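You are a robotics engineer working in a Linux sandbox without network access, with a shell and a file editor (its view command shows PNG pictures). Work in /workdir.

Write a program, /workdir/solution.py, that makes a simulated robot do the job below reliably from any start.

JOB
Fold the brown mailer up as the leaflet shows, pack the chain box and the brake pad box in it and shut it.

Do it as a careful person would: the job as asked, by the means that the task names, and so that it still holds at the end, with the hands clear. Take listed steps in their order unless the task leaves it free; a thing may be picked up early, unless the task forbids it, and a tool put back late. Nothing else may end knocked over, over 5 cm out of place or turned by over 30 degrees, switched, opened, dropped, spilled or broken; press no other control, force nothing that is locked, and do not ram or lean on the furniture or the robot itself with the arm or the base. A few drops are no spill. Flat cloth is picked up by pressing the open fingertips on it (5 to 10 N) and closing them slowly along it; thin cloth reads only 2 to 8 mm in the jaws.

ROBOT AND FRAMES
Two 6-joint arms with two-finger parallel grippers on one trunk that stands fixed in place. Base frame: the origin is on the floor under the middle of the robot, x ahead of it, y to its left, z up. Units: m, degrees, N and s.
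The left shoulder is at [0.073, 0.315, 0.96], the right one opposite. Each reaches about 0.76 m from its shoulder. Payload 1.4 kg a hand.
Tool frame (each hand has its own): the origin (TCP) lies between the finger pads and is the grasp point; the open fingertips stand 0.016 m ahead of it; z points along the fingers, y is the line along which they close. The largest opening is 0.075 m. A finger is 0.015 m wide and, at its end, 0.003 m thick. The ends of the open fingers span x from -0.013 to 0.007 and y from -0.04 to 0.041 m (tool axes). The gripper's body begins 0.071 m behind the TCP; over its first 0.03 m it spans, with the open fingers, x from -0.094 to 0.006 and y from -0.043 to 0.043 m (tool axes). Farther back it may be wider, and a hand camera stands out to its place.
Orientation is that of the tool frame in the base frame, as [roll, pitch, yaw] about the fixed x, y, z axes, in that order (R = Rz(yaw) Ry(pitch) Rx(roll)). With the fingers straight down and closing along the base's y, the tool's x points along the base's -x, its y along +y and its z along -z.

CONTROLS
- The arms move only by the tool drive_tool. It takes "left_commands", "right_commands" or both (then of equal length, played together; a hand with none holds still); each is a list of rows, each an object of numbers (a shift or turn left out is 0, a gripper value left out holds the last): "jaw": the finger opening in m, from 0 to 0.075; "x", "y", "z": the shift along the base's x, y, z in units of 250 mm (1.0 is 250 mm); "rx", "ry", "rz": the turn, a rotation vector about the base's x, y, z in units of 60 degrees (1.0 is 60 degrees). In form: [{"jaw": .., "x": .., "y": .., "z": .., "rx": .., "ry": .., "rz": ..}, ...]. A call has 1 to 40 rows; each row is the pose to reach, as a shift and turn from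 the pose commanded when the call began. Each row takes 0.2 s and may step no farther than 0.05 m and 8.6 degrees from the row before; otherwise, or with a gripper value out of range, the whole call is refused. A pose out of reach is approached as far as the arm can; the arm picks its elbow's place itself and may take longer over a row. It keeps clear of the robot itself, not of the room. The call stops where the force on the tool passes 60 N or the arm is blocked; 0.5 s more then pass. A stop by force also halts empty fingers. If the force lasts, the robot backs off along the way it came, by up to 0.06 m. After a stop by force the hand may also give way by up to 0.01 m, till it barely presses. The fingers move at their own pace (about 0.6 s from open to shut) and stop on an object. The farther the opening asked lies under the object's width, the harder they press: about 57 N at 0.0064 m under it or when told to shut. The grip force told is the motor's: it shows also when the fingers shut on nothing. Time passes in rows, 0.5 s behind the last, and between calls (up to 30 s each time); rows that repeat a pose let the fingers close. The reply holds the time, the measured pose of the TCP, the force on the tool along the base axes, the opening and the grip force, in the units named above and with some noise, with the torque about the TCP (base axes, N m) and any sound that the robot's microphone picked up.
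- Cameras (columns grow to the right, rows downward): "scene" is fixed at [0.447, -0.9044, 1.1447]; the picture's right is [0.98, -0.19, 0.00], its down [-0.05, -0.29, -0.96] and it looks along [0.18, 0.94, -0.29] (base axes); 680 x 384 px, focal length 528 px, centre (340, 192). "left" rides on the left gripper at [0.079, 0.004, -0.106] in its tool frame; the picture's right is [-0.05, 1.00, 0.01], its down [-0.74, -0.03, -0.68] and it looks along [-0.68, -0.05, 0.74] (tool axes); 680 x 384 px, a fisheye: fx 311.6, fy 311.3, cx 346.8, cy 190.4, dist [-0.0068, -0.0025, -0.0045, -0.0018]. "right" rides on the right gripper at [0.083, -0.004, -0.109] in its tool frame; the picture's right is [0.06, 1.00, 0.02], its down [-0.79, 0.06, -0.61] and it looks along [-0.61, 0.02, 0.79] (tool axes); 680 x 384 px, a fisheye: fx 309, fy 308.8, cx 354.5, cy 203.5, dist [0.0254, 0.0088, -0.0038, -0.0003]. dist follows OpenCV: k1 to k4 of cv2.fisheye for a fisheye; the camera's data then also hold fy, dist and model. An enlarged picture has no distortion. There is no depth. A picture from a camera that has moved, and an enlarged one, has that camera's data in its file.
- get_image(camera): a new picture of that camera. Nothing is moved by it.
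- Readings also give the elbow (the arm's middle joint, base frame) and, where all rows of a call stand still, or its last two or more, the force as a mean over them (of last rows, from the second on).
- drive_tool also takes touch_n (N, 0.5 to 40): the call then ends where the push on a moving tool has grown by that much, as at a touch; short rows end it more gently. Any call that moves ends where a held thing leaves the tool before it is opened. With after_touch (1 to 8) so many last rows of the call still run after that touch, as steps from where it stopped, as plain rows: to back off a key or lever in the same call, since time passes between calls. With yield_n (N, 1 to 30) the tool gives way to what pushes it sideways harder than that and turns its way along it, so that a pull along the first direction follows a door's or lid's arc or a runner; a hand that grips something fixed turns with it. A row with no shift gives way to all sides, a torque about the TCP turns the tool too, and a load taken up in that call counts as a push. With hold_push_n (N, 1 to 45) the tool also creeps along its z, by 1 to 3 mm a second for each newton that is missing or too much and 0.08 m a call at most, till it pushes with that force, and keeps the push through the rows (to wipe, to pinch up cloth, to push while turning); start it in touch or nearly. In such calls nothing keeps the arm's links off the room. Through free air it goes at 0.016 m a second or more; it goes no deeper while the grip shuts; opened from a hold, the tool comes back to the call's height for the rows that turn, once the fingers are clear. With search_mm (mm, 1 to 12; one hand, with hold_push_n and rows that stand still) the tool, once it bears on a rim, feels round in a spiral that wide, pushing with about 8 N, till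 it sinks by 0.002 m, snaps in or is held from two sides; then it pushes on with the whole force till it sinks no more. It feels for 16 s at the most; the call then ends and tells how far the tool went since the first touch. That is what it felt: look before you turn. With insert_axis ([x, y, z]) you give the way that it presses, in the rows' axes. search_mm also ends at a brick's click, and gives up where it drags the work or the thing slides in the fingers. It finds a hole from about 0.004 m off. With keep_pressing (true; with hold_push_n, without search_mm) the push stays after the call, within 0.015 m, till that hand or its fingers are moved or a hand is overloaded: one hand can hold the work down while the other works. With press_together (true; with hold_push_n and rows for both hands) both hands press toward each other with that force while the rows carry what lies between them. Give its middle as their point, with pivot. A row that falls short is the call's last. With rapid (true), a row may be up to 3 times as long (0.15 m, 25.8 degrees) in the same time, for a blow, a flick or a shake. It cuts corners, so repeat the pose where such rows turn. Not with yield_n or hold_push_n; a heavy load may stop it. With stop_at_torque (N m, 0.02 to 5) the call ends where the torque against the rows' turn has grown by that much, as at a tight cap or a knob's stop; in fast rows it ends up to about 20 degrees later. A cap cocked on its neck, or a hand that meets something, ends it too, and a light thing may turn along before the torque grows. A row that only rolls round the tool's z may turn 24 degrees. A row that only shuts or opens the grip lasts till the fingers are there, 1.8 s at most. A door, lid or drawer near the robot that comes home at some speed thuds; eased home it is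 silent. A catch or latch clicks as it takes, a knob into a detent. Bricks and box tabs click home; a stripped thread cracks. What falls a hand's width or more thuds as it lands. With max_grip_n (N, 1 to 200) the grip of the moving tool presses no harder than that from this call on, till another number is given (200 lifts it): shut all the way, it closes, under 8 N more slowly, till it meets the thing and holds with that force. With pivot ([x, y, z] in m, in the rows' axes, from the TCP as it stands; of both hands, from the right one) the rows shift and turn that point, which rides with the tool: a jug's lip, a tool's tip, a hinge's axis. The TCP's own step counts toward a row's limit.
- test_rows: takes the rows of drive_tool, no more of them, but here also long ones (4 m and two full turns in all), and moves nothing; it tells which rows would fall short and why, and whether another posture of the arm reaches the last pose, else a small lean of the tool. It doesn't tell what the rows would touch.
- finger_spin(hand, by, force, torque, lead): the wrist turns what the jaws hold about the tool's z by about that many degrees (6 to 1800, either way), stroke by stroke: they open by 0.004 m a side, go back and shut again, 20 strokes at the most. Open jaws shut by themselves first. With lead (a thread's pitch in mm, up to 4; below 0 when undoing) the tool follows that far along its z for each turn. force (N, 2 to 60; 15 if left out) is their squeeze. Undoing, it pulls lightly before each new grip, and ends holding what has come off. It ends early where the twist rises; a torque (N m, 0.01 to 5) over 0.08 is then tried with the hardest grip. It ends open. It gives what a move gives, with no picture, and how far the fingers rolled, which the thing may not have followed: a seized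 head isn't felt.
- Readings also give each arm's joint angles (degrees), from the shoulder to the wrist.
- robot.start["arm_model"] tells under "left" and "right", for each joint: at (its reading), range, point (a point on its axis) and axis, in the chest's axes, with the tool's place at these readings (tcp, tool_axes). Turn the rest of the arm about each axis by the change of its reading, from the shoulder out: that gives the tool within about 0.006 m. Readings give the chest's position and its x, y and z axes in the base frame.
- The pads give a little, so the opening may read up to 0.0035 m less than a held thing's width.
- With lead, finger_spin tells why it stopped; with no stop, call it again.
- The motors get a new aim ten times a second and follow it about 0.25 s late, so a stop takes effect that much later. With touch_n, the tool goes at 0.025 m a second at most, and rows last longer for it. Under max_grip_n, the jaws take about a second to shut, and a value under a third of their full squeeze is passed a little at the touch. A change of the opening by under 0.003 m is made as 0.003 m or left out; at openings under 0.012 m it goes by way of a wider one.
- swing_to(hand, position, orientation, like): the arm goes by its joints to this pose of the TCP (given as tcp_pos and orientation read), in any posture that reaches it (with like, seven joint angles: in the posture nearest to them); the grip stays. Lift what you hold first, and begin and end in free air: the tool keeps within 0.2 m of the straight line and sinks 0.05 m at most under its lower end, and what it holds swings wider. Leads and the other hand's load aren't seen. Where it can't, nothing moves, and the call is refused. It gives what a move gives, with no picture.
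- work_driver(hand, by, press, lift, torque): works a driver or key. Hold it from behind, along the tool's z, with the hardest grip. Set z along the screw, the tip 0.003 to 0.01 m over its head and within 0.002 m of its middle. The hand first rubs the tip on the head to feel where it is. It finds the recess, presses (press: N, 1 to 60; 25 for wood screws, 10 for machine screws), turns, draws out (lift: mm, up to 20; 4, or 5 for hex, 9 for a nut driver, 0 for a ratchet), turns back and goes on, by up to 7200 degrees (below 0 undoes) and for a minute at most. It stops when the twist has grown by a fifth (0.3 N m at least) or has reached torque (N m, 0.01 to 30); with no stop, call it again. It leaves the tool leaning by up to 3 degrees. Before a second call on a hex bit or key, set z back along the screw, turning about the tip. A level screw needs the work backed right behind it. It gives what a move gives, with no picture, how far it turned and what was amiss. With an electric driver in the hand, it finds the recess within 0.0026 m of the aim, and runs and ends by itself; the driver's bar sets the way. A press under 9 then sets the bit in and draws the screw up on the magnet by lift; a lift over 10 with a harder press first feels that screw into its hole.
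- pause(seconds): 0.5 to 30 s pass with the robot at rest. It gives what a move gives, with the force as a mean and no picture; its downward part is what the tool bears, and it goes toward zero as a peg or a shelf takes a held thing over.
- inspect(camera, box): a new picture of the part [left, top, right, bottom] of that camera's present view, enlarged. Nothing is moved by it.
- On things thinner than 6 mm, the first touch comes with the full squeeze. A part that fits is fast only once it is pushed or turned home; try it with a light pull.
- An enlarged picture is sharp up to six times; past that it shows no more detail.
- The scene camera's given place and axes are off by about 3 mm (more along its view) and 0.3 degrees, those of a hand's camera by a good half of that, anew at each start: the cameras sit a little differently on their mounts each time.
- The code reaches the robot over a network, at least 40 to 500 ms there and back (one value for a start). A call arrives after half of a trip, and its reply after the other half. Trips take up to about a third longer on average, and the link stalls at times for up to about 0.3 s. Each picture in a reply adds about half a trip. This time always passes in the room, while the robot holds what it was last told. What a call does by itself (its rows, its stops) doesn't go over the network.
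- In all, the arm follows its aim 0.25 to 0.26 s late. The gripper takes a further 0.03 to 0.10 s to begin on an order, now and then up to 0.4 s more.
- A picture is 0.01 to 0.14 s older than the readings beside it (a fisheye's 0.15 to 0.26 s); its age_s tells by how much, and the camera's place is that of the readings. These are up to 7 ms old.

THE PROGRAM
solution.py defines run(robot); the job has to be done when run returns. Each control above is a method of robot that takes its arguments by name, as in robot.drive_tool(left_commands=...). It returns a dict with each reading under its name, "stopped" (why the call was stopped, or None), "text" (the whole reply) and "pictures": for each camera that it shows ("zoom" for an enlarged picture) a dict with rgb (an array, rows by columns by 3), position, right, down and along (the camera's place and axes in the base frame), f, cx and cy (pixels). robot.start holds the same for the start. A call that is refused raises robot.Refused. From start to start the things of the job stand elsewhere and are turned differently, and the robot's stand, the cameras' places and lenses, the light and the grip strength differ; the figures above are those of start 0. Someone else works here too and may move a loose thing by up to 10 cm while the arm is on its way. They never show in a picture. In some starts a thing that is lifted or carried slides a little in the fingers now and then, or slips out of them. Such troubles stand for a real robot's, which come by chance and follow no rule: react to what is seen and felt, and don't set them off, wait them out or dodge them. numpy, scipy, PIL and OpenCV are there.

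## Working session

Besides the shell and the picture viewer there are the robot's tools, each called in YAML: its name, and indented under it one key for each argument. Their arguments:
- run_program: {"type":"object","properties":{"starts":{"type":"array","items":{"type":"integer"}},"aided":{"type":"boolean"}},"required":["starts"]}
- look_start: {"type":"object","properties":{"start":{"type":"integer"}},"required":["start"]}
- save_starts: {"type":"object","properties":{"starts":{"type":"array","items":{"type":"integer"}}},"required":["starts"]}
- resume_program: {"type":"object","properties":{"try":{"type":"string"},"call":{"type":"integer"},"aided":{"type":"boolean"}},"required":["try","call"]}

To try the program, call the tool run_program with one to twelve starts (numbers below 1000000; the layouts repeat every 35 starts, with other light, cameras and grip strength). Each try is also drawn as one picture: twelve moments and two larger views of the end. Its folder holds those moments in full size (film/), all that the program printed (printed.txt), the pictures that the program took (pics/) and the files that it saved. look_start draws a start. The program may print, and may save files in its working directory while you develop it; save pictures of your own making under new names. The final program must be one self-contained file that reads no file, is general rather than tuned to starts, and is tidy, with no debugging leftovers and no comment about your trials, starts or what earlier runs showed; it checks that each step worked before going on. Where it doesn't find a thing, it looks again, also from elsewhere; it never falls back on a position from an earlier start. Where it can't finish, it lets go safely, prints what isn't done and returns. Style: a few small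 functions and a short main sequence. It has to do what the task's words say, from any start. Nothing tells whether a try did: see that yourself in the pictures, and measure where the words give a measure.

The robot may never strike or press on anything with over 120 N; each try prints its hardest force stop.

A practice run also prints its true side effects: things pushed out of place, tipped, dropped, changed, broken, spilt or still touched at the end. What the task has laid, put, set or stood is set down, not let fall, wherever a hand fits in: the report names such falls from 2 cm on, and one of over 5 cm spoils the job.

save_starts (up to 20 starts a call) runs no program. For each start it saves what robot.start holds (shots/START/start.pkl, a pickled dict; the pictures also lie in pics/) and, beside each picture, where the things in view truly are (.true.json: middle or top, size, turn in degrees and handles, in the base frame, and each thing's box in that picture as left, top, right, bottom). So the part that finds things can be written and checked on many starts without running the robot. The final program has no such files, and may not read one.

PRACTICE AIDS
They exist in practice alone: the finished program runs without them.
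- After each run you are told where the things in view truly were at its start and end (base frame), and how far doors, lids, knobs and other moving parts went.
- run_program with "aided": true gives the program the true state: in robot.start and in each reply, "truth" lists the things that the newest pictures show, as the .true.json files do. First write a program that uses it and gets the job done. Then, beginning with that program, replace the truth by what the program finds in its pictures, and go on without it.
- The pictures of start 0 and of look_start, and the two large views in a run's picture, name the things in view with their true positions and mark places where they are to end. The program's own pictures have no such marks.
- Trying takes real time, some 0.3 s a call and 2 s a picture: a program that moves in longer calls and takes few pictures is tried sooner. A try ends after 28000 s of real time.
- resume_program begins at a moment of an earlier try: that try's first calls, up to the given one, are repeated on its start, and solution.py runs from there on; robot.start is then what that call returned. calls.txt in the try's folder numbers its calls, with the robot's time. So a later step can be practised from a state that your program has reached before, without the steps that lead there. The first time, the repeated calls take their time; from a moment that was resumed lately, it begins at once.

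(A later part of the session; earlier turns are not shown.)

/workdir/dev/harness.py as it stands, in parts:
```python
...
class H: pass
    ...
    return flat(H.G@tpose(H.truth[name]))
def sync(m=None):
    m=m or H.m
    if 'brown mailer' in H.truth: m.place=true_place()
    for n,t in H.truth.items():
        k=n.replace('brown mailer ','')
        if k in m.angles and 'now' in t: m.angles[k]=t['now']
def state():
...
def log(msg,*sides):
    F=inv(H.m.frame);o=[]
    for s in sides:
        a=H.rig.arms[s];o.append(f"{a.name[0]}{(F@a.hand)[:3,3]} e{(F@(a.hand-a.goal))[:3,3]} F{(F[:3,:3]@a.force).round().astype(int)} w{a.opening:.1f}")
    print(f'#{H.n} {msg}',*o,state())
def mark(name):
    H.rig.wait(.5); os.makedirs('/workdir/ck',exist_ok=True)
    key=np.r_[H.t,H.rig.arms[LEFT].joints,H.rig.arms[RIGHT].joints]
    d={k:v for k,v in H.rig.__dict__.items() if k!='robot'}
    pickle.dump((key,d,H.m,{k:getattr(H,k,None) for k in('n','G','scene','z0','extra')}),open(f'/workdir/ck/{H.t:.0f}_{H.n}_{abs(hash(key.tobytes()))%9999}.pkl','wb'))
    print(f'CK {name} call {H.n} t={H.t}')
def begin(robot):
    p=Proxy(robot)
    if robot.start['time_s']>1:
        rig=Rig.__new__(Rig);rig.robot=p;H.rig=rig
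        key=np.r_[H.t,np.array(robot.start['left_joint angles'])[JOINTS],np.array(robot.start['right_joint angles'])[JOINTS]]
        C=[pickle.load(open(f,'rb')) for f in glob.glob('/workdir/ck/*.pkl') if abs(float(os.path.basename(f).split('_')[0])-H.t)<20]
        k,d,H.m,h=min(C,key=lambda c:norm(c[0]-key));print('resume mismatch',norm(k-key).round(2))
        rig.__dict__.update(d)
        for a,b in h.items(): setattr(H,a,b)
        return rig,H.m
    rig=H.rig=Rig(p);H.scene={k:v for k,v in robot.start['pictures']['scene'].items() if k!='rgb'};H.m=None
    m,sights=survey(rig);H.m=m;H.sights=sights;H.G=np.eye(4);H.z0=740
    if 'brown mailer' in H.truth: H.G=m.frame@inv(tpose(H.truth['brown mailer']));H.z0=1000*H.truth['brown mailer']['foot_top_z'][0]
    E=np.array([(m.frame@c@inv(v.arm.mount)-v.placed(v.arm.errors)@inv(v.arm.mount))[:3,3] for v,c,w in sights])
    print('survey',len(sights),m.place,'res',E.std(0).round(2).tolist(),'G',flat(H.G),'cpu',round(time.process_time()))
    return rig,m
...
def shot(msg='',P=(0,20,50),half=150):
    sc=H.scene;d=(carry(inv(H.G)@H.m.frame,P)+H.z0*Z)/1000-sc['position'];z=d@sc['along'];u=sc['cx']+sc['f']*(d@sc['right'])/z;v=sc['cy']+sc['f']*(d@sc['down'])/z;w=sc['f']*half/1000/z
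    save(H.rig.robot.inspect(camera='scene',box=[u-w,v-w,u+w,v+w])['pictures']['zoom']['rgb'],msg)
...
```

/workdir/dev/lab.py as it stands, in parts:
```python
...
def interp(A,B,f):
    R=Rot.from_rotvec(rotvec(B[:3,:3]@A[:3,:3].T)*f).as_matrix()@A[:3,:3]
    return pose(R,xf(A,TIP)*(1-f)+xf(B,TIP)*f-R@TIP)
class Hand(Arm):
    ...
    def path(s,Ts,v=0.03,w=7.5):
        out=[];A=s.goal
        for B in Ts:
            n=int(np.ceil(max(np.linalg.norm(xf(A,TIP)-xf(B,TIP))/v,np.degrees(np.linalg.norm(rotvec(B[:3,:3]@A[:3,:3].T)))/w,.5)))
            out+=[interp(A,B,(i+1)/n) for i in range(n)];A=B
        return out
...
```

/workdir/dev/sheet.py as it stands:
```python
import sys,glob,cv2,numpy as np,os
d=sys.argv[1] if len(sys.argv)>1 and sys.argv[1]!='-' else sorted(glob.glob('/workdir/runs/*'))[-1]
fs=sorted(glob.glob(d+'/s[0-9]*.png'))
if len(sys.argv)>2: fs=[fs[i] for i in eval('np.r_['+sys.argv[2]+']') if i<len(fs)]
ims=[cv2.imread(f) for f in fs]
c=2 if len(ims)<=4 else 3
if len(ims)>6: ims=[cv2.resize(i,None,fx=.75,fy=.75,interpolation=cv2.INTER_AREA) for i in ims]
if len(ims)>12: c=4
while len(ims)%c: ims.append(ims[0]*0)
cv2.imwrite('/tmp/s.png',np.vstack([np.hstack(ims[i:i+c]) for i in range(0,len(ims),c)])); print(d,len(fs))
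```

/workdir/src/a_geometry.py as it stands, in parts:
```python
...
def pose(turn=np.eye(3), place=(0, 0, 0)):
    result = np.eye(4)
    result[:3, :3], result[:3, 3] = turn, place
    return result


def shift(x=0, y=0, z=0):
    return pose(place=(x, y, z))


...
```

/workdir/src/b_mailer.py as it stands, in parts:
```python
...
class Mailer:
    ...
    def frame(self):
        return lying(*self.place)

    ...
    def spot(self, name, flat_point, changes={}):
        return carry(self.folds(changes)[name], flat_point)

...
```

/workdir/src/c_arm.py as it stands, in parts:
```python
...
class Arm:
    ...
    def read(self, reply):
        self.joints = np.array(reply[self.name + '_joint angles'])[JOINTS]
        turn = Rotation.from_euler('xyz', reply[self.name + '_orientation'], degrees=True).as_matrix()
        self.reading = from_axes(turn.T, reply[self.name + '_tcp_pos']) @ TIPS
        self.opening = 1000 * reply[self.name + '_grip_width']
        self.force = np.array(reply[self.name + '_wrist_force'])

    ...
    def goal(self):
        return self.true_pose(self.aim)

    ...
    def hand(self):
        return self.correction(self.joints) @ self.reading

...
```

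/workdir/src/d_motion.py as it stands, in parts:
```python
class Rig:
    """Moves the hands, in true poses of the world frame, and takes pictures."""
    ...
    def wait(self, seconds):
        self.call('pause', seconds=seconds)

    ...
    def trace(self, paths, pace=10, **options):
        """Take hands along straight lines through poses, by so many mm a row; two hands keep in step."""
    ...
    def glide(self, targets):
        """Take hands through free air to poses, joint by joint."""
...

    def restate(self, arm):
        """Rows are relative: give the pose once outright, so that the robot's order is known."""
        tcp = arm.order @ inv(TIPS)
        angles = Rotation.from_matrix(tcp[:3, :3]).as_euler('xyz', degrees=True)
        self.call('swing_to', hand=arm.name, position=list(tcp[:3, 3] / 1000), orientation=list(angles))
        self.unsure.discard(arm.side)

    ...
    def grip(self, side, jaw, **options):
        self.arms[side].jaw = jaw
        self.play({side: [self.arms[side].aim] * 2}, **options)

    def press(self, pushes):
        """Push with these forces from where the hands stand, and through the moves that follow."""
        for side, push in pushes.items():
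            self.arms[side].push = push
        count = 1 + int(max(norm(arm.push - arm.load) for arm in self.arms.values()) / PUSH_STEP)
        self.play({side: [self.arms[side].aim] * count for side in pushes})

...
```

resume_program:
  try: "016_start1"
  call: 66
  aided: true

```text
start 1: the program ran to its end; ended at 196 s after 69 calls; force stops 0; side effects: wm box is still touched; picture: runs/023_start1/film.png
truly, at the start (base frame, m): brown mailer middle [0.404, -0.023, 0.743], turned -88.0 degrees; chain box middle [0.486, 0.253, 0.751], turned 136.0 degrees; brown mailer inside top [0.408, -0.022, 0.744], turned -88.0 degrees; brake pad box middle [0.362, -0.309, 0.75], turned 136.0 degrees; brown mailer left front ear middle [0.315, 0.088, 0.743], turned to -0.0 degrees (shut 90.0, open 0.0); brown mailer right front ear middle [0.324, -0.14, 0.743], turned to -0.0 degrees (shut 90.0, open 0.0); brown mailer right wall top middle [0.41, -0.182, 0.743], turned to 0.0 degrees (shut 90.0, open 0.0); brown mailer right inner wall middle [0.411, -0.217, 0.743], turned to 0.0 degrees (shut 90.0, open 0.0); brown mailer left outer wall middle [0.399, 0.102, 0.743], turned to -0.0 degrees (shut 90.0, open 0.0); brown mailer right outer wall middle [0.409, -0.147, 0.743], turned to -0.0 degrees (shut 90.0, open 0.0); brown mailer left wall top middle [0.398, 0.137, 0.743], turned to 0.0 degrees (shut 90.0, open 0.0); brown mailer front wall middle [0.319, -0.026, 0.743], turned to 0.0 degrees (shut 90.0, open 0.0); brown mailer left inner wall middle [0.396, 0.171, 0.743], turned to 0.0 degrees (shut 90.0, open 0.0); brown mailer left back ear middle [0.483, 0.094, 0.743], turned to 0.0 degrees (shut 90.0, open 0.0); brown mailer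 right back ear middle [0.492, -0.133, 0.743], turned to 0.0 degrees (shut 90.0, open 0.0); brown mailer back wall middle [0.489, -0.019, 0.743], turned to -0.0 degrees (shut 90.0, open 0.0)
truly, at the end (base frame, m): brown mailer middle [0.404, -0.022, 0.743], turned -88.0 degrees; chain box middle [0.486, 0.253, 0.751], turned 136.0 degrees; brown mailer inside top [0.408, -0.022, 0.744], turned -88.0 degrees; brake pad box middle [0.359, -0.298, 0.75], turned 137.0 degrees; brown mailer right inner wall middle [0.411, -0.216, 0.745], turned to 0.5 degrees (shut 90.0, open 0.0); brown mailer right wall top middle [0.41, -0.181, 0.744], turned to 0.7 degrees (shut 90.0, open 0.0); brown mailer right outer wall middle [0.409, -0.147, 0.743], turned to 0.7 degrees (shut 90.0, open 0.0); brown mailer back wall middle [0.489, -0.018, 0.743], turned to -0.0 degrees (shut 90.0, open 0.0); brown mailer front wall middle [0.318, -0.025, 0.743], turned to 0.0 degrees (shut 90.0, open 0.0); brown mailer left outer wall middle [0.399, 0.103, 0.743], turned to 0.0 degrees (shut 90.0, open 0.0); brown mailer right front ear middle [0.324, -0.139, 0.743], turned to 0.0 degrees (shut 90.0, open 0.0); brown mailer right back ear middle [0.492, -0.132, 0.743], turned to 0.0 degrees (shut 90.0, open 0.0); brown mailer left back ear middle [0.483, 0.095, 0.743], turned to 0.0 degrees (shut 90.0, open 0.0); brown mailer left front ear middle [0.315, 0.089, 0.743], turned to 0.0 degrees (shut 90.0, open 0.0); brown mailer left wall top middle [0.397, 0.138, 0.743], turned to -0.0 degrees (shut 90.0, open 0.0); brown mailer lid middle [0.573, -0.015, 0.743], turned to -0.0 degrees (shut 90.0, open 0.0)
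truly, parts that move: brown mailer left front ear turns from 90 (shut) to 0 (open) degrees: -0 at the start, -0 to -0 on the way, 0 at the end; brown mailer right front ear turns from 90 (shut) to 0 (open) degrees: -0 at the start, -0 to -0 on the way, 0 at the end; brown mailer right wall top turns from 90 (shut) to 0 (open) degrees: 0 at the start, 0 to 0.7 on the way, 0.7 at the end; brown mailer right inner wall turns from 90 (shut) to 0 (open) degrees: 0 at the start, 0 to 0.5 on the way, 0.5 at the end; brown mailer left outer wall turns from 90 (shut) to 0 (open) degrees: -0 at the start, -0 to -0 on the way, 0 at the end; brown mailer right outer wall turns from 90 (shut) to 0 (open) degrees: -0 at the start, -0 to 1.8 on the way, 0.7 at the end; brown mailer left wall top turns from 90 (shut) to 0 (open) degrees: 0 at the start, 0 to 0 on the way, -0 at the end; brown mailer front wall turns from 90 (shut) to 0 (open) degrees: 0 at the start, 0 to 0 on the way, 0 at the end
resume mismatch 0.0
#70 down l[-4.  -3.4 -0.4] e[-4.  -3.4 -3.8] F[ 0  2 20] w69.8 M[ 0. -0. -0.] 
#75 pre r[196.2  -0.5   5.7] e[-2.5 -0.4  1.4] F[ 3 -1  2] w50.3 M[ 0.  0. -0.] 
#77 10 3 ['0.0', '0.0', '2.3'] r[196.2  -0.2   8.8] e[-2.6 -0.1 -0.5] F[ 4 -1 -1] w50.3 M[ 0.  0. -0.] row=1
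#82 pre r[202.6  -1.6  11.7] e[ 1.9 -1.5  1.1] F[ 4 -2  8] w50.3 M[ 0.  0. -0.] row=1
#84 25 3 ['1.8', '1.8', '3.2'] r[198.9  -1.5  14.9] e[-1.8 -1.4 -0.6] F[ 3  2 -1] w50.3 M[ 0.  0. -0.] row=1
#89 pre r[205.6  -0.7  17.3] e[ 1.4 -0.6  2.2] F[10  0 12] w49.9 M[ 0.  0. -0.] row=1
#91 40 3 ['2.1', '1.8', '2.5'] r[203.2  -1.4  20.2] e[-1.  -1.3 -0.8] F[ 3  2 -2] w49.9 M[ 0.  0. -0.] row=1
#96 pre r[207.8  -0.8  22.7] e[-1.3 -0.8  3.3] F[4 1 3] w49.9 M[ 0.  0. -0.] row=1
#98 55 3 ['2.1', '2.1', '3.2'] r[208.1  -0.6  24.4] e[-0.9 -0.6 -1.1] F[ 3  0 -1] w49.9 M[ 0.  0. -0.] row=1
#103 pre r[207.   -2.5  22.6] e[-2.1 -2.5  3.1] F[ 8 -2  7] w49.9 M[-1.  0. -0.] row=1
#105 55 6 ['1.8', '1.8', '1.8'] r[207.1  -3.   23.4] e[-1.9 -3.  -2. ] F[ 7  1 -1] w50.3 M[ 0.  0. -0.] row=1
#110 pre r[205.4  -0.2  36.2] e[-7.4 -0.2 14.6] F[6 2 9] w49.1 M[ 0.  0. -0.] row=1
#112 65 6 ['1.6', '1.6', '1.6'] r[203.7  -2.   37.2] e[-9.1 -2.   9.6] F[1 1 1] w49.9 M[ 0.  0. -0.] row=1
#117 pre r[201.9  -2.1  18. ] e[-2.3 -2.1  2.9] F[ 8 -3  8] w50.3 M[ 0.  0. -0.] 
#119 40 6 ['1.6', '1.1', '1.8'] r[201.9  -1.9  19.7] e[-2.3 -1.9 -1.4] F[ 8  2 -1] w50.3 M[ 0.  0. -0.] row=1
#124 pre r[197.6  -1.4  12.8] e[-3.1 -1.4  2.3] F[ 6 -2  3] w50.3 M[ 0.  0. -0.] 
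#126 25 6 ['2.1', '1.4', '2.7'] r[197.8  -1.3  14.3] e[-2.9 -1.3 -1.2] F[ 5  1 -1] w50.3 M[ 0.  0. -0.] row=1
#131 pre r[194.9  -1.5   5.5] e[-3.9 -1.5  1.2] F[7 1 5] w50.3 M[ 0.  0. -0.] row=1
#133 10 6 ['2.3', '2.3', '4.8'] r[194.8  -1.6   8.9] e[-4.  -1.6 -0.4] F[ 6  4 -2] w50.3 M[ 0.  0. -0.] row=2
```

```bash
cd /workdir && cat > solution.py <<'EOF'
import sys;sys.path.insert(0,'/workdir/dev')
from harness import *
def run(robot):
    rig,m=begin(robot);L,R=rig.arms[LEFT],rig.arms[RIGHT]
    for a in(L,R): a.push=a.load=np.zeros(3)
    L.jaw=30;R.jaw=40;W=m.frame[:3,:3]
    hold=lambda z:m.hand(LEFT,(20,25,z),0,35,0)
    P=lambda p:m.hand(RIGHT,p,0,18,-35)@shift(0,-R.jaw/2,0)
    rig.glide({LEFT:hold(60),RIGHT:P((60,-121,60))})
    rig.trace({LEFT:[hold(8)],RIGHT:[P((60,-121,8))]},20)
    rig.trace({LEFT:[hold(3.5)],RIGHT:[P((60,-121,0))]},3);rig.press({LEFT:-15*Z});log('down',LEFT,RIGHT);sync()
    E=lambda a,r=117,z=0:m.spot(FRONT,(60,-r,z),{FRONT:a})
    rig.trace({RIGHT:[P(E(0))]},1.5);log('near',RIGHT)
    rig.press({RIGHT:W@(0,4,-.5)});log('pre',RIGHT)
    for a in (3,6,12,20,30,40,50):
        rig.trace({RIGHT:[P(E(a))]},1 if a<7 else 3);log(a,RIGHT)
        if a in(6,50): shot(str(a),E(a),25)
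    rig.press({RIGHT:0*Z})
    rig.trace({RIGHT:[P(E(50)-25*Y)]},5);log('off',LEFT,RIGHT)
    a0=H.truth['brown mailer front wall']['now']
    if a0<8: return
    R.jaw=0
    rig.trace({RIGHT:[P((60,-130,50)),P((60,-130,4))]},10)
    for a in (20,40,60,80,100,120,135,145):
        rig.trace({RIGHT:[P(E(a,np.interp(a,(20,80),(108,100)),-np.interp(a,(20,80),(12,3))))]},5);log(a,RIGHT)
        if a in(60,145): shot(str(a),(50,-70,30),80)
    rig.wait(20);log('held',LEFT,RIGHT)
    rig.trace({RIGHT:[P(E(a,100,-3)) for a in(120,100,80,60)]},5);log('rel',RIGHT)
    for k in range(3): rig.wait(20);log('later')
EOF
```

```text
(no output)
```

resume_program:
  try: "016_start1"
  call: 66
  aided: true

```text
start 1: the program ran to its end; ended at 118 s after 17 calls; force stops 0; side effects: wm box is still touched; picture: runs/024_start1/film.png
truly, at the start (base frame, m): brown mailer middle [0.404, -0.023, 0.743], turned -88.0 degrees; chain box middle [0.486, 0.253, 0.751], turned 136.0 degrees; brown mailer inside top [0.408, -0.022, 0.744], turned -88.0 degrees; brake pad box middle [0.362, -0.309, 0.75], turned 136.0 degrees; brown mailer left front ear middle [0.315, 0.088, 0.743], turned to -0.0 degrees (shut 90.0, open 0.0); brown mailer right front ear middle [0.324, -0.14, 0.743], turned to -0.0 degrees (shut 90.0, open 0.0); brown mailer right wall top middle [0.41, -0.182, 0.743], turned to 0.0 degrees (shut 90.0, open 0.0); brown mailer right inner wall middle [0.411, -0.217, 0.743], turned to 0.0 degrees (shut 90.0, open 0.0); brown mailer left outer wall middle [0.399, 0.102, 0.743], turned to -0.0 degrees (shut 90.0, open 0.0); brown mailer right outer wall middle [0.409, -0.147, 0.743], turned to -0.0 degrees (shut 90.0, open 0.0);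 brown mailer left wall top middle [0.398, 0.137, 0.743], turned to 0.0 degrees (shut 90.0, open 0.0); brown mailer front wall middle [0.319, -0.026, 0.743], turned to 0.0 degrees (shut 90.0, open 0.0); brown mailer left inner wall middle [0.396, 0.171, 0.743], turned to 0.0 degrees (shut 90.0, open 0.0); brown mailer left back ear middle [0.483, 0.094, 0.743], turned to 0.0 degrees (shut 90.0, open 0.0); brown mailer right back ear middle [0.492, -0.133, 0.743], turned to 0.0 degrees (shut 90.0, open 0.0); brown mailer back wall middle [0.489, -0.019, 0.743], turned to -0.0 degrees (shut 90.0, open 0.0)
truly, at the end (base frame, m): brown mailer middle [0.404, -0.023, 0.743], turned -88.0 degrees; chain box middle [0.486, 0.253, 0.751], turned 136.0 degrees; brown mailer inside top [0.408, -0.023, 0.744], turned -88.0 degrees; brake pad box middle [0.362, -0.309, 0.75], turned 136.0 degrees; brown mailer back wall middle [0.49, -0.019, 0.743], turned to 0.0 degrees (shut 90.0, open 0.0); brown mailer right front ear middle [0.325, -0.14, 0.743], turned to 0.0 degrees (shut 90.0, open 0.0); brown mailer front wall middle [0.319, -0.026, 0.743], turned to 0.3 degrees (shut 90.0, open 0.0); brown mailer left outer wall middle [0.399, 0.102, 0.743], turned to 0.0 degrees (shut 90.0, open 0.0); brown mailer left back ear middle [0.483, 0.094, 0.743], turned to 0.0 degrees (shut 90.0, open 0.0); brown mailer right outer wall middle [0.409, -0.148, 0.743], turned to 0.0 degrees (shut 90.0, open 0.0); brown mailer left front ear middle [0.315, 0.087, 0.743], turned to 0.0 degrees (shut 90.0, open 0.0); brown mailer lid middle [0.573, -0.016, 0.743], turned to 0.0 degrees (shut 90.0, open 0.0); brown mailer right wall top middle [0.411, -0.182, 0.743], turned to 0.0 degrees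 (shut 90.0, open 0.0); brown mailer right back ear middle [0.493, -0.133, 0.743], turned to 0.0 degrees (shut 90.0, open 0.0); brown mailer left lid wing middle [0.569, 0.089, 0.743], turned to 0.0 degrees (shut 90.0, open 0.0); brown mailer left inner wall middle [0.396, 0.171, 0.743], turned to -0.0 degrees (shut 90.0, open 0.0)
truly, parts that move: brown mailer left front ear turns from 90 (shut) to 0 (open) degrees: -0 at the start, -0 to -0 on the way, 0 at the end; brown mailer right front ear turns from 90 (shut) to 0 (open) degrees: -0 at the start, -0 to -0 on the way, 0 at the end; brown mailer right wall top turns from 90 (shut) to 0 (open) degrees: 0 at the start, 0 to 0 on the way, 0 at the end; brown mailer right inner wall turns from 90 (shut) to 0 (open) degrees: 0 at the start, 0 to 0 on the way, 0 at the end; brown mailer left outer wall turns from 90 (shut) to 0 (open) degrees: -0 at the start, -0 to -0 on the way, 0 at the end; brown mailer right outer wall turns from 90 (shut) to 0 (open) degrees: -0 at the start, -0 to -0 on the way, 0 at the end; brown mailer left wall top turns from 90 (shut) to 0 (open) degrees: 0 at the start, 0 to 0 on the way, -0 at the end; brown mailer front wall turns from 90 (shut) to 0 (open) degrees: 0 at the start, 0 to 3.3 on the way, 0.3 at the end
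resume mismatch 0.0
#70 down l[-25.1  22.4  -0.5] e[-5.1 -2.5 -4. ] F[ 0  0 21] w29.6 r[  61.2 -102.2    5.7] e[ 0.7 -0.8  2.2] F[0 0 1] w40.2 M[ 0. -0. -0.] 
#71 near r[  62.1 -100.9    4.7] e[ 1.6 -3.6  1.2] F[ 1 -3  3] w40.2 M[ 0.  0. -0.] 
#72 pre r[ 60.2 -94.    6.1] e[-0.3  3.3  2.6] F[ 0 -4  3] w40.2 M[ 0.  0. -0.] 
#73 3 r[ 60.5 -93.8   6.8] e[ 0.   3.6 -0. ] F[ 1 -3 -2] w40.2 M[ 0.  0. -0.] 
#74 6 r[ 60.6 -93.3  10.3] e[0.  3.9 0.2] F[-2 -3 -3] w40.6 M[ 0.  0. -0.] fw=3
#76 12 r[ 54.8 -79.7  20.9] e[-5.7 16.6  4.3] F[-2  2 -1] w40.2 M[ 0.  0. -0.] 
#77 20 r[ 54.1 -75.2  31.4] e[-6.4 18.9  6.3] F[ 0  0 -2] w40.2 M[ 0.  0. -0.] 
#78 30 r[ 54.3 -70.8  41.7] e[-6.2 18.9  6.5] F[ 0  0 -1] w40.2 M[ 0.  0. -0.] 
#79 40 r[ 54.9 -63.7  50.1] e[-5.6 19.9  5.8] F[-1 -1 -2] w40.2 M[ 0.  0. -0.] 
#80 50 r[ 54.7 -54.9  58.2] e[-5.9 21.1  5.9] F[ 0 -1 -1] w40.2 M[ 0.  0. -0.] 
#83 off l[-25.   22.5  -0.5] e[-5.  -2.4 -4. ] F[-1 -1 21] w29.6 r[  62.2 -101.5   51.1] e[ 1.7 -0.5 -1.2] F[-1  2 -1] w40.2 M[ 0.  0. -0.]
```

```bash
cd /workdir && sed -i 's/LEFT:-15\*Z/LEFT:-22*Z/; s/W@(0,4,-.5)/W@(0,8,-1)/; s/for a in (3,6,12,20,30,40,50)/for a in (8,20,35,50)/; s/1 if a<7 else 3/1.5 if a<9 else 3/; s/a in(6,50)/a in(35,)/' solution.py
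```

```text
(no output)
```

resume_program:
  try: "016_start1"
  call: 66
  aided: true

```text
start 1: the program ran to its end; ended at 117 s after 13 calls; force stops 0; side effects: wm box is still touched; picture: runs/025_start1/film.png
truly, at the start (base frame, m): brown mailer middle [0.404, -0.023, 0.743], turned -88.0 degrees; chain box middle [0.486, 0.253, 0.751], turned 136.0 degrees; brown mailer inside top [0.408, -0.022, 0.744], turned -88.0 degrees; brake pad box middle [0.362, -0.309, 0.75], turned 136.0 degrees; brown mailer left front ear middle [0.315, 0.088, 0.743], turned to -0.0 degrees (shut 90.0, open 0.0); brown mailer right front ear middle [0.324, -0.14, 0.743], turned to -0.0 degrees (shut 90.0, open 0.0); brown mailer right wall top middle [0.41, -0.182, 0.743], turned to 0.0 degrees (shut 90.0, open 0.0); brown mailer right inner wall middle [0.411, -0.217, 0.743], turned to 0.0 degrees (shut 90.0, open 0.0); brown mailer left outer wall middle [0.399, 0.102, 0.743], turned to -0.0 degrees (shut 90.0, open 0.0); brown mailer right outer wall middle [0.409, -0.147, 0.743], turned to -0.0 degrees (shut 90.0, open 0.0); brown mailer left wall top middle [0.398, 0.137, 0.743], turned to 0.0 degrees (shut 90.0, open 0.0); brown mailer front wall middle [0.319, -0.026, 0.743], turned to 0.0 degrees (shut 90.0, open 0.0); brown mailer left inner wall middle [0.396, 0.171, 0.743], turned to 0.0 degrees (shut 90.0, open 0.0); brown mailer left back ear middle [0.483, 0.094, 0.743], turned to 0.0 degrees (shut 90.0, open 0.0); brown mailer right back ear middle [0.492, -0.133, 0.743], turned to 0.0 degrees (shut 90.0, open 0.0); brown mailer back wall middle [0.489, -0.019, 0.743], turned to -0.0 degrees (shut 90.0, open 0.0)
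truly, at the end (base frame, m): brown mailer middle [0.408, -0.022, 0.743], turned -86.0 degrees; chain box middle [0.486, 0.253, 0.751], turned 136.0 degrees; brown mailer inside top [0.412, -0.021, 0.744], turned -86.0 degrees; brake pad box middle [0.362, -0.309, 0.75], turned 136.0 degrees; brown mailer back wall middle [0.493, -0.015, 0.743], turned to 0.0 degrees (shut 90.0, open 0.0); brown mailer right front ear middle [0.333, -0.141, 0.743], turned to 0.0 degrees (shut 90.0, open 0.0); brown mailer front wall middle [0.323, -0.028, 0.743], turned to 0.0 degrees (shut 90.0, open 0.0); brown mailer left outer wall middle [0.398, 0.103, 0.743], turned to 0.1 degrees (shut 90.0, open 0.0); brown mailer left back ear middle [0.483, 0.098, 0.743], turned to 0.0 degrees (shut 90.0, open 0.0); brown mailer left front ear middle [0.315, 0.085, 0.743], turned to 0.0 degrees (shut 90.0, open 0.0); brown mailer right outer wall middle [0.417, -0.146, 0.743], turned to 0.0 degrees (shut 90.0, open 0.0); brown mailer lid middle [0.577, -0.009, 0.743], turned to -0.0 degrees (shut 90.0, open 0.0); brown mailer right back ear middle [0.5, -0.129, 0.743], turned to 0.0 degrees (shut 90.0, open 0.0); brown mailer left lid wing middle [0.569, 0.096, 0.743], turned to 0.0 degrees (shut 90.0, open 0.0); brown mailer right wall top middle [0.42, -0.181, 0.743], turned to -0.0 degrees (shut 90.0, open 0.0); brown mailer left inner wall middle [0.393, 0.172, 0.743], turned to -0.0 degrees (shut 90.0, open 0.0)
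truly, parts that move: brown mailer left front ear turns from 90 (shut) to 0 (open) degrees: -0 at the start, -0 to -0 on the way, 0 at the end; brown mailer right front ear turns from 90 (shut) to 0 (open) degrees: -0 at the start, -0 to -0 on the way, 0 at the end; brown mailer right wall top turns from 90 (shut) to 0 (open) degrees: 0 at the start, 0 to 0 on the way, -0 at the end; brown mailer right inner wall turns from 90 (shut) to 0 (open) degrees: 0 at the start, 0 to 0 on the way, 0 at the end; brown mailer left outer wall turns from 90 (shut) to 0 (open) degrees: -0 at the start, -0 to 0.1 on the way, 0.1 at the end; brown mailer right outer wall turns from 90 (shut) to 0 (open) degrees: -0 at the start, -0 to -0 on the way, 0 at the end; brown mailer left wall top turns from 90 (shut) to 0 (open) degrees: 0 at the start, 0 to 0 on the way, -0 at the end; brown mailer front wall turns from 90 (shut) to 0 (open) degrees: 0 at the start, 0 to 5.8 on the way, 0 at the end
resume mismatch 0.0
#70 down l[-27.7  18.7  -5.9] e[-7.7 -6.2 -9.3] F[ 0  1 25] w29.6 r[  61.1 -102.2    6.3] e[ 0.6 -0.8  2.7] F[0 1 1] w40.2 M[ 0. -0. -0.] 
#71 near r[ 61.4 -99.2   5.3] e[ 0.9 -1.9  1.7] F[ 1 -1  2] w40.2 M[ 0.  0. -0.] 
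#72 pre r[ 62.5 -88.2   7.2] e[2.  9.1 3.6] F[ 3 -8  0] w40.6 M[-0.9  3.   2. ] 
#73 8 r[ 62.7 -87.4  13.5] e[2.2 9.6 1.2] F[ 3 -5 -3] w40.6 M[-0.9  3.   2. ] fw=6
#74 20 r[ 50.5 -57.2  38.3] e[-10.   36.9  13.1] F[ 0  1 -2] w40.2 M[-0.9  4.   2. ] 
#75 35 r[ 49.9 -47.1  53.7] e[-10.6  39.8  13.8] F[ 0  0 -2] w40.2 M[-0.9  4.   2. ] 
#77 50 r[ 50.3 -35.7  67.3] e[-10.2  40.3  15. ] F[-1  1  0] w40.2 M[-0.9  4.   2. ] 
#79 off l[-28.8  20.7  -5.8] e[-8.7 -4.3 -9.3] F[ 0  0 26] w29.3 r[  60.5 -101.9   52.9] e[-0.  -0.9  0.6] F[ 0  3 -1] w40.2 M[-0.9  4.   2. ]
```

```bash
cd /workdir && cat > solution.py <<'EOF'
import sys;sys.path.insert(0,'/workdir/dev')
from harness import *
def run(robot):
    rig,m=begin(robot);L,R=rig.arms[LEFT],rig.arms[RIGHT]
    for a in(L,R): a.push=a.load=np.zeros(3)
    L.jaw=70;R.jaw=40;W=m.frame[:3,:3]
    hold=lambda z:m.hand(LEFT,(20,0,z),0,35,0)
    P=lambda p:m.hand(RIGHT,p,0,18,-35)@shift(0,-R.jaw/2,0)
    rig.glide({LEFT:hold(60),RIGHT:P((60,-121,60))})
    rig.trace({LEFT:[hold(8)],RIGHT:[P((60,-121,8))]},20)
    rig.trace({LEFT:[hold(3.5)],RIGHT:[P((60,-121,0))]},3);rig.press({LEFT:-22*Z});sync()
    E=lambda a,r=117,z=0:m.spot(FRONT,(60,-r,z),{FRONT:a})
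    rig.trace({RIGHT:[P(E(0)-Z)]},1.5)
    rig.press({RIGHT:W@(0,8,-3)});log('pre',RIGHT);shot('pre',E(0),25)
    def meas(a,n):
        rig.wait(1);print(a,H.truth['brown mailer '+n]['now'],(inv(m.frame)@R.hand)[:3,3],W.T@R.force)
    for a in (3,5,7,9,11,13,16,20):
        rig.trace({RIGHT:[P(E(a))]},1);meas(a,FRONT)
        if a in(7,): shot(str(a),E(a),25)
    rig.press({RIGHT:0*Z})
    rig.trace({RIGHT:[P(E(50)-25*Y)]},10);sync()
    P=lambda p:m.hand(RIGHT,p,-90,18,-55)@shift(0,R.jaw/2,0)
    n=FRONT_EAR[RIGHT];E=lambda a,r=139.4,z=0:m.spot(n,(r,-80,z),{n:a,FRONT:0})
    rig.trace({RIGHT:[P((144,-80,40)),P((144,-80,6))]},20)
    rig.trace({RIGHT:[P((144,-80,0)),P(E(0)-Z)]},1.5)
    rig.press({RIGHT:W@(-6,0,-2)});log('pre',RIGHT);shot('pre',E(0),25)
    for a in (4,8,12,16,20,25,30,40,50):
        rig.trace({RIGHT:[P(E(a))]},1.5);meas(a,n)
        if a in(12,): shot(str(a),E(a),25)
    rig.press({RIGHT:0*Z})
    rig.trace({RIGHT:[P(E(50)+25*X)]},10);log('off')
EOF
```

```text
(no output)
```

resume_program:
  try: "016_start1"
  call: 66
  aided: true

```text
start 1: the program ran to its end; ended at 171 s after 51 calls; force stops 0; side effects: wm box is still touched; picture: runs/026_start1/film.png
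truly, at the start (base frame, m): brown mailer middle [0.404, -0.023, 0.743], turned -88.0 degrees; chain box middle [0.486, 0.253, 0.751], turned 136.0 degrees; brown mailer inside top [0.408, -0.022, 0.744], turned -88.0 degrees; brake pad box middle [0.362, -0.309, 0.75], turned 136.0 degrees; brown mailer left front ear middle [0.315, 0.088, 0.743], turned to -0.0 degrees (shut 90.0, open 0.0); brown mailer right front ear middle [0.324, -0.14, 0.743], turned to -0.0 degrees (shut 90.0, open 0.0); brown mailer right wall top middle [0.41, -0.182, 0.743], turned to 0.0 degrees (shut 90.0, open 0.0); brown mailer right inner wall middle [0.411, -0.217, 0.743], turned to 0.0 degrees (shut 90.0, open 0.0); brown mailer left outer wall middle [0.399, 0.102, 0.743], turned to -0.0 degrees (shut 90.0, open 0.0); brown mailer right outer wall middle [0.409, -0.147, 0.743], turned to -0.0 degrees (shut 90.0, open 0.0); brown mailer left wall top middle [0.398, 0.137, 0.743], turned to 0.0 degrees (shut 90.0, open 0.0); brown mailer front wall middle [0.319, -0.026, 0.743], turned to 0.0 degrees (shut 90.0, open 0.0); brown mailer left inner wall middle [0.396, 0.171, 0.743], turned to 0.0 degrees (shut 90.0, open 0.0); brown mailer left back ear middle [0.483, 0.094, 0.743], turned to 0.0 degrees (shut 90.0, open 0.0); brown mailer right back ear middle [0.492, -0.133, 0.743], turned to 0.0 degrees (shut 90.0, open 0.0); brown mailer back wall middle [0.489, -0.019, 0.743], turned to -0.0 degrees (shut 90.0, open 0.0)
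truly, at the end (base frame, m): brown mailer middle [0.407, -0.02, 0.743], turned -86.0 degrees; chain box middle [0.486, 0.253, 0.751], turned 136.0 degrees; brown mailer inside top [0.411, -0.02, 0.744], turned -86.0 degrees; brake pad box middle [0.362, -0.309, 0.75], turned 136.0 degrees; brown mailer right front ear middle [0.331, -0.138, 0.752], turned to 22.1 degrees (shut 90.0, open 0.0); brown mailer back wall middle [0.492, -0.014, 0.743], turned to -0.0 degrees (shut 90.0, open 0.0); brown mailer front wall middle [0.322, -0.026, 0.743], turned to 0.0 degrees (shut 90.0, open 0.0); brown mailer left outer wall middle [0.398, 0.105, 0.743], turned to 0.1 degrees (shut 90.0, open 0.0); brown mailer right outer wall middle [0.416, -0.145, 0.743], turned to 0.0 degrees (shut 90.0, open 0.0); brown mailer right wall top middle [0.418, -0.179, 0.743], turned to -0.0 degrees (shut 90.0, open 0.0); brown mailer right inner wall middle [0.421, -0.214, 0.743], turned to -0.0 degrees (shut 90.0, open 0.0); brown mailer left back ear middle [0.483, 0.1, 0.743], turned to 0.0 degrees (shut 90.0, open 0.0); brown mailer left front ear middle [0.315, 0.087, 0.743], turned to 0.0 degrees (shut 90.0, open 0.0); brown mailer left wall top middle [0.395, 0.139, 0.743], turned to -0.0 degrees (shut 90.0, open 0.0); brown mailer left inner wall middle [0.393, 0.174, 0.743], turned to -0.0 degrees (shut 90.0, open 0.0); brown mailer right back ear middle [0.499, -0.127, 0.743], turned to 0.0 degrees (shut 90.0, open 0.0)
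truly, parts that move: brown mailer left front ear turns from 90 (shut) to 0 (open) degrees: -0 at the start, -0 to -0 on the way, 0 at the end; brown mailer right front ear turns from 90 (shut) to 0 (open) degrees: -0 at the start, -0 to 47.8 on the way, 22.1 at the end; brown mailer right wall top turns from 90 (shut) to 0 (open) degrees: 0 at the start, 0 to 0 on the way, -0 at the end; brown mailer right inner wall turns from 90 (shut) to 0 (open) degrees: 0 at the start, 0 to 0 on the way, -0 at the end; brown mailer left outer wall turns from 90 (shut) to 0 (open) degrees: -0 at the start, -0 to 0.1 on the way, 0.1 at the end; brown mailer right outer wall turns from 90 (shut) to 0 (open) degrees: -0 at the start, -0 to -0 on the way, 0 at the end; brown mailer left wall top turns from 90 (shut) to 0 (open) degrees: 0 at the start, 0 to 0 on the way, -0 at the end; brown mailer front wall turns from 90 (shut) to 0 (open) degrees: 0 at the start, 0 to 0.1 on the way, 0 at the end
resume mismatch 0.0
#72 pre r[ 62.1 -89.4   6. ] e[1.6 7.9 3.5] F[ 1 -7  4] w40.6 M[-1.9  2.1  1. ] 
3 0.1 [ 60.5 -87.6   7.6] [ 1.  -4.9 -1.9]
5 0.0 [ 59.1 -76.   13.7] [ 0.2 -4.1 -3.1]
7 0.0 [ 59.2 -75.5  15.2] [ 0.6 -3.7 -3.7]
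9 0.0 [ 59.2 -75.4  18.8] [ 1.1 -2.7 -3.8]
11 0.0 [ 59.4 -75.3  19.8] [ 0.6 -3.6 -3.8]
13 0.0 [ 59.5 -75.5  22.5] [ 2.4 -6.3 -2.1]
16 0.0 [ 60.2 -75.8  24.5] [ 0.5 -5.6 -3.8]
20 0.0 [ 60.4 -75.4  28.6] [-0.1 -6.1 -3.5]
#95 pre r[120.5 -80.1   4. ] e[0.8 0.5 1.5] F[10 -3 13] w40.6 M[-0.  0. -0.] 
4 0.9 [116.5 -80.2   6.7] [ 4.8  1.8 -0.6]
8 4.6 [116.4 -80.2   9.7] [ 4.9 -0.4 -1.8]
12 9.8 [116.1 -80.3  14.1] [ 3.5  1.8 -0.8]
16 12.3 [115.3 -80.3  16.4] [ 4.9  0.7 -1.6]
20 16.9 [114.2 -80.2  20.6] [ 5.7  1.  -1. ]
25 21.8 [113.1 -80.4  24.1] [ 4.7 -0.2 -0.6]
30 26.8 [111.4 -80.4  28.3] [5.3 0.4 1. ]
40 36.9 [107.  -80.4  35.8] [5.3 1.9 0.8]
50 47.8 [100.4 -80.8  42.3] [5.4 1.  3.6]
#117 off M[-0.  0. -0.] rfe=22
```

```bash
cd /workdir
cat > src/g_walls.py <<'EOF'
# ---------------------------------------------------------------- folding the tray

def finger(mailer, side, point, out, toward_robot, jaw=0):
    """A hand that closes along the mailer's x and leans outward, with its outer fingertip at the point."""
    return mailer.hand(side, point, -90, out) @ pose(rot(Y, -toward_robot), (0, side * jaw / 2, 0))


def hold_down(rig, mailer, side, x, jaw):
    """Press the card on the mat with both fingertips."""
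    rig.arms[side].jaw = jaw
    spot = mailer.hand(side, (x, 0, CARD + 0.5), 0, 35)
    rig.reach({side: spot})
    rig.press({side: -20 * Z})


def lift_edge(rig, mailer, side, panel, x, y):
    """Push a finger's pad against an edge that lies on the mat and bend it up, so that a finger fits under it."""
    def edge(angle, gap=0):
        return finger(mailer, side, mailer.spot(panel[RIGHT], (x + gap, y, -0.5), {panel[RIGHT]: angle}), 10, 14, 40)

    rig.arms[side].jaw = 40
    rig.reach({side: edge(0, 4)})
    rig.trace({side: [edge(0)]}, 1.5)
    rig.press({side: mailer.frame[:3, :3] @ (-6 * side, 0, -2)})
    rig.trace({side: [edge(angle) for angle in range(10, 51, 10)]}, 2)
    rig.press({side: 0 * Z})
    rig.trace({side: [edge(35, 15)]})


def behind_wall(mailer, side, wall, angle):
    """The shut fingers, from the side, behind the end of the front or the back wall."""
    under = np.interp(angle, (0, 45, 90, 140), (10, 15, 11, 5))
    point = mailer.spot(wall, (75, 100 * PANELS[wall][2][1], -under), {wall: angle})
    return finger(mailer, side, point, np.interp(angle, (20, 60), (55, 68)), 20)


def raise_wall(rig, mailer, side, wall, ear):
    way = PANELS[wall][2][1]
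    lift_edge(rig, mailer, side, ear, 139.4, 80 * way)
    rig.grip(side, 0)
    path = [finger(mailer, side, (x, y * way, z), 55, 20) for x, y, z in ((165, 90, 35), (150, 90, 4), (105, 100, 4), (92, 100, 8))]
    rig.trace({side: path[:2]})
    rig.trace({side: path[2:] + [behind_wall(mailer, side, wall, angle) for angle in (35, 50, 65, 80)]}, 4)
    log('raised', side);shot(wall)
    rig.trace({side: [behind_wall(mailer, side, wall, angle) for angle in (55, 30)] + path[:1]})


def crease_wall(rig, mailer, side, wall):
    arc = [behind_wall(mailer, side, wall, angle) for angle in range(30, 151, 15)]
    outside = shift(*mailer.frame[:3, 0] * 90 * side) @ arc[0]
    rig.reach({side: outside})
    rig.trace({side: arc}, 5)
    log('over', side);shot(wall)
    rig.wait(20)
    rig.trace({side: arc[::-1] + [outside]})
    log('rel')


EOF
python - <<'EOF'
p='/workdir/src/d_motion.py';s=open(p).read()
s=s.replace('''    def restate(self, arm):''','''    def rise(self, *sides, height=90):
        """Stop pushing and take the hands straight up."""
        if any(self.arms[side].push.any() for side in sides):
            self.press(dict.fromkeys(sides, 0 * Z))
        goals = {side: self.arms[side].goal for side in sides}
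        self.trace({side: [shift(z=max(0, height - goal[2, 3])) @ goal] for side, goal in goals.items()}, 20)

    def reach(self, targets, height=90):
        """Go up, over and gently down to poses."""
        self.rise(*targets, height=height)
        self.glide({side: shift(z=height - target[2, 3]) @ target for side, target in targets.items()})
        self.trace({side: [shift(z=6) @ target, shift(z=3) @ target, target] for side, target in targets.items()}, 20)

    def restate(self, arm):''')
open(p,'w').write(s)
p='/workdir/dev/harness.py';s=open(p).read()
s=s.replace("        for a,b in h.items(): setattr(H,a,b)\n","        for a,b in h.items(): setattr(H,a,b)\n        for a in rig.arms.values():\n            if not hasattr(a,'push'): a.push=a.load=np.zeros(3)\n")
s=s.replace("def sync(m=None):","def sync(m=None,angles=True):").replace("if k in m.angles and 'now' in t","if angles and k in m.angles and 'now' in t")
open(p,'w').write(s)
EOF
cat > solution.py <<'EOF'
import sys;sys.path.insert(0,'/workdir/dev')
from harness import *
def run(robot):
    rig,m=begin(robot);L,R=rig.arms[LEFT],rig.arms[RIGHT]
    hold_down(rig,m,LEFT,10,50)
    for wall,ear in((BACK,BACK_EAR),(FRONT,FRONT_EAR)):
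        sync(angles=False);raise_wall(rig,m,RIGHT,wall,ear);log('done')
    hold_down(rig,m,LEFT,190,75)
    for wall in (FRONT,BACK):
        sync(angles=False);crease_wall(rig,m,RIGHT,wall)
    rig.rise(LEFT,RIGHT);log('end');shot()
    mark('walls')
EOF
```

```text
(no output)
```

resume_program:
  try: "016_start1"
  call: 66
  aided: true

```text
start 1: the program crashed; ended at 182 s after 38 calls; force stops 0; side effects: wm box left inner is still touched; picture: runs/027_start1/film.png
truly, at the start (base frame, m): brown mailer middle [0.404, -0.023, 0.743], turned -88.0 degrees; chain box middle [0.486, 0.253, 0.751], turned 136.0 degrees; brown mailer inside top [0.408, -0.022, 0.744], turned -88.0 degrees; brake pad box middle [0.362, -0.309, 0.75], turned 136.0 degrees; brown mailer left front ear middle [0.315, 0.088, 0.743], turned to -0.0 degrees (shut 90.0, open 0.0); brown mailer right front ear middle [0.324, -0.14, 0.743], turned to -0.0 degrees (shut 90.0, open 0.0); brown mailer right wall top middle [0.41, -0.182, 0.743], turned to 0.0 degrees (shut 90.0, open 0.0); brown mailer right inner wall middle [0.411, -0.217, 0.743], turned to 0.0 degrees (shut 90.0, open 0.0); brown mailer left outer wall middle [0.399, 0.102, 0.743], turned to -0.0 degrees (shut 90.0, open 0.0); brown mailer right outer wall middle [0.409, -0.147, 0.743], turned to -0.0 degrees (shut 90.0, open 0.0); brown mailer left wall top middle [0.398, 0.137, 0.743], turned to 0.0 degrees (shut 90.0, open 0.0); brown mailer front wall middle [0.319, -0.026, 0.743], turned to 0.0 degrees (shut 90.0, open 0.0); brown mailer left inner wall middle [0.396, 0.171, 0.743], turned to 0.0 degrees (shut 90.0, open 0.0); brown mailer left back ear middle [0.483, 0.094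, 0.743], turned to 0.0 degrees (shut 90.0, open 0.0); brown mailer right back ear middle [0.492, -0.133, 0.743], turned to 0.0 degrees (shut 90.0, open 0.0); brown mailer back wall middle [0.489, -0.019, 0.743], turned to -0.0 degrees (shut 90.0, open 0.0)
truly, at the end (base frame, m): brown mailer middle [0.395, -0.023, 0.743], turned -87.0 degrees; chain box middle [0.486, 0.253, 0.751], turned 136.0 degrees; brown mailer inside top [0.399, -0.023, 0.744], turned -87.0 degrees; brake pad box middle [0.362, -0.309, 0.75], turned 136.0 degrees; brown mailer left inner wall middle [0.385, 0.171, 0.743], turned to 0.1 degrees (shut 90.0, open 0.0); brown mailer left wall top middle [0.386, 0.137, 0.743], turned to -0.1 degrees (shut 90.0, open 0.0); brown mailer left outer wall middle [0.388, 0.102, 0.743], turned to -0.0 degrees (shut 90.0, open 0.0); brown mailer right front ear middle [0.323, -0.138, 0.764], turned to 27.5 degrees (shut 90.0, open 0.0); brown mailer left back ear middle [0.472, 0.095, 0.749], turned to 0.0 degrees (shut 90.0, open 0.0); brown mailer left front ear middle [0.307, 0.086, 0.753], turned to 0.0 degrees (shut 90.0, open 0.0); brown mailer right inner wall middle [0.405, -0.217, 0.743], turned to -0.0 degrees (shut 90.0, open 0.0); brown mailer right wall top middle [0.403, -0.182, 0.743], turned to -0.0 degrees (shut 90.0, open 0.0); brown mailer right outer wall middle [0.402, -0.148, 0.743], turned to 0.0 degrees (shut 90.0, open 0.0); brown mailer left lid wing middle [0.557, 0.091, 0.765], turned to 0.0 degrees (shut 90.0, open 0.0); brown mailer front wall middle [0.312, -0.027, 0.754], turned to 20.5 degrees (shut 90.0, open 0.0); brown mailer right back ear middle [0.482, -0.13, 0.759], turned to 26.5 degrees (shut 90.0, open 0.0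)
truly, parts that move: brown mailer left front ear turns from 90 (shut) to 0 (open) degrees: -0 at the start, -0 to -0 on the way, 0 at the end; brown mailer right front ear turns from 90 (shut) to 0 (open) degrees: -0 at the start, -0 to 58.3 on the way, 27.5 at the end; brown mailer right wall top turns from 90 (shut) to 0 (open) degrees: 0 at the start, 0 to 0 on the way, -0 at the end; brown mailer right inner wall turns from 90 (shut) to 0 (open) degrees: 0 at the start, 0 to 0 on the way, -0 at the end; brown mailer left outer wall turns from 90 (shut) to 0 (open) degrees: -0 at the start, -0.1 to 0.1 on the way, -0 at the end; brown mailer right outer wall turns from 90 (shut) to 0 (open) degrees: -0 at the start, -0 to -0 on the way, 0 at the end; brown mailer left wall top turns from 90 (shut) to 0 (open) degrees: 0 at the start, -0.1 to 0 on the way, -0.1 at the end; brown mailer front wall turns from 90 (shut) to 0 (open) degrees: 0 at the start, 0 to 46.2 on the way, 20.5 at the end
resume mismatch 0.0
#81 raised r[87.7 92.1 28.8] e[ 12.7  16.9 -15.7] F[ 5  6 -6] w0.0 M[-3.   0.1  1. ] bw=36 rbe=50
#83 done M[-4.   0.1  1. ] bw=13 rbe=27
#94 raised r[ 80.2 -82.3  30.4] e[  5.2  -7.1 -14.1] F[ 7 -4 -7] w0.0 M[-7.8  3.4  0. ] bw=12 fw=46 rbe=26 rfe=58
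#96 done M[-7.8  3.4  0. ] bw=12 fw=21 rbe=26 rfe=28
  >>#104 right hand out of reach, approached as far as the arm can: row 1 (row 1: the arm would meet the robot's body; short by 0.01 m and 0.0 degrees)
Traceback (most recent call last):
  File "solution.py", line 10, in run
    sync(angles=False);crease_wall(rig,m,RIGHT,wall)
                       ~~~~~~~~~~~^^^^^^^^^^^^^^^^^^
  File "/workdir/src/g_walls.py", line 51, in crease_wall
    rig.reach({side: outside})
    ~~~~~~~~~^^^^^^^^^^^^^^^^^
  File "/workdir/src/d_motion.py", line 83, in reach
    self.trace({side: [shift(z=6) @ target, shift(z=3) @ target, target] for side, target in targets.items()}, 20)
    ~~~~~~~~~~^^^^^^^^^^^^^^^^^^^^^^^^^^^^^^^^^^^^^^^^^^^^^^^^^^^^^^^^^^^^^^^^^^^^^^^^^^^^^^^^^^^^^^^^^^^^^^^^^^^^
  File "/workdir/src/d_motion.py", line 57, in trace
    self.play({side: track[1:] for side, track in tracks.items()}, **options)
    ~~~~~~~~~^^^^^^^^^^^^^^^^^^^^^^^^^^^^^^^^^^^^^^^^^^^^^^^^^^^^^^^^^^^^^^^^
  File "/workdir/src/d_motion.py", line 37, in play
    raise Trouble('a move fell short (%s)' % (reply['stopped'] or 'out of reach'))
harness.Trouble: a move fell short (out of reach)
```

```bash
cd /workdir/dev && python sheet.py - 0:2
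```

```text
/workdir/runs/027_start1 2
```

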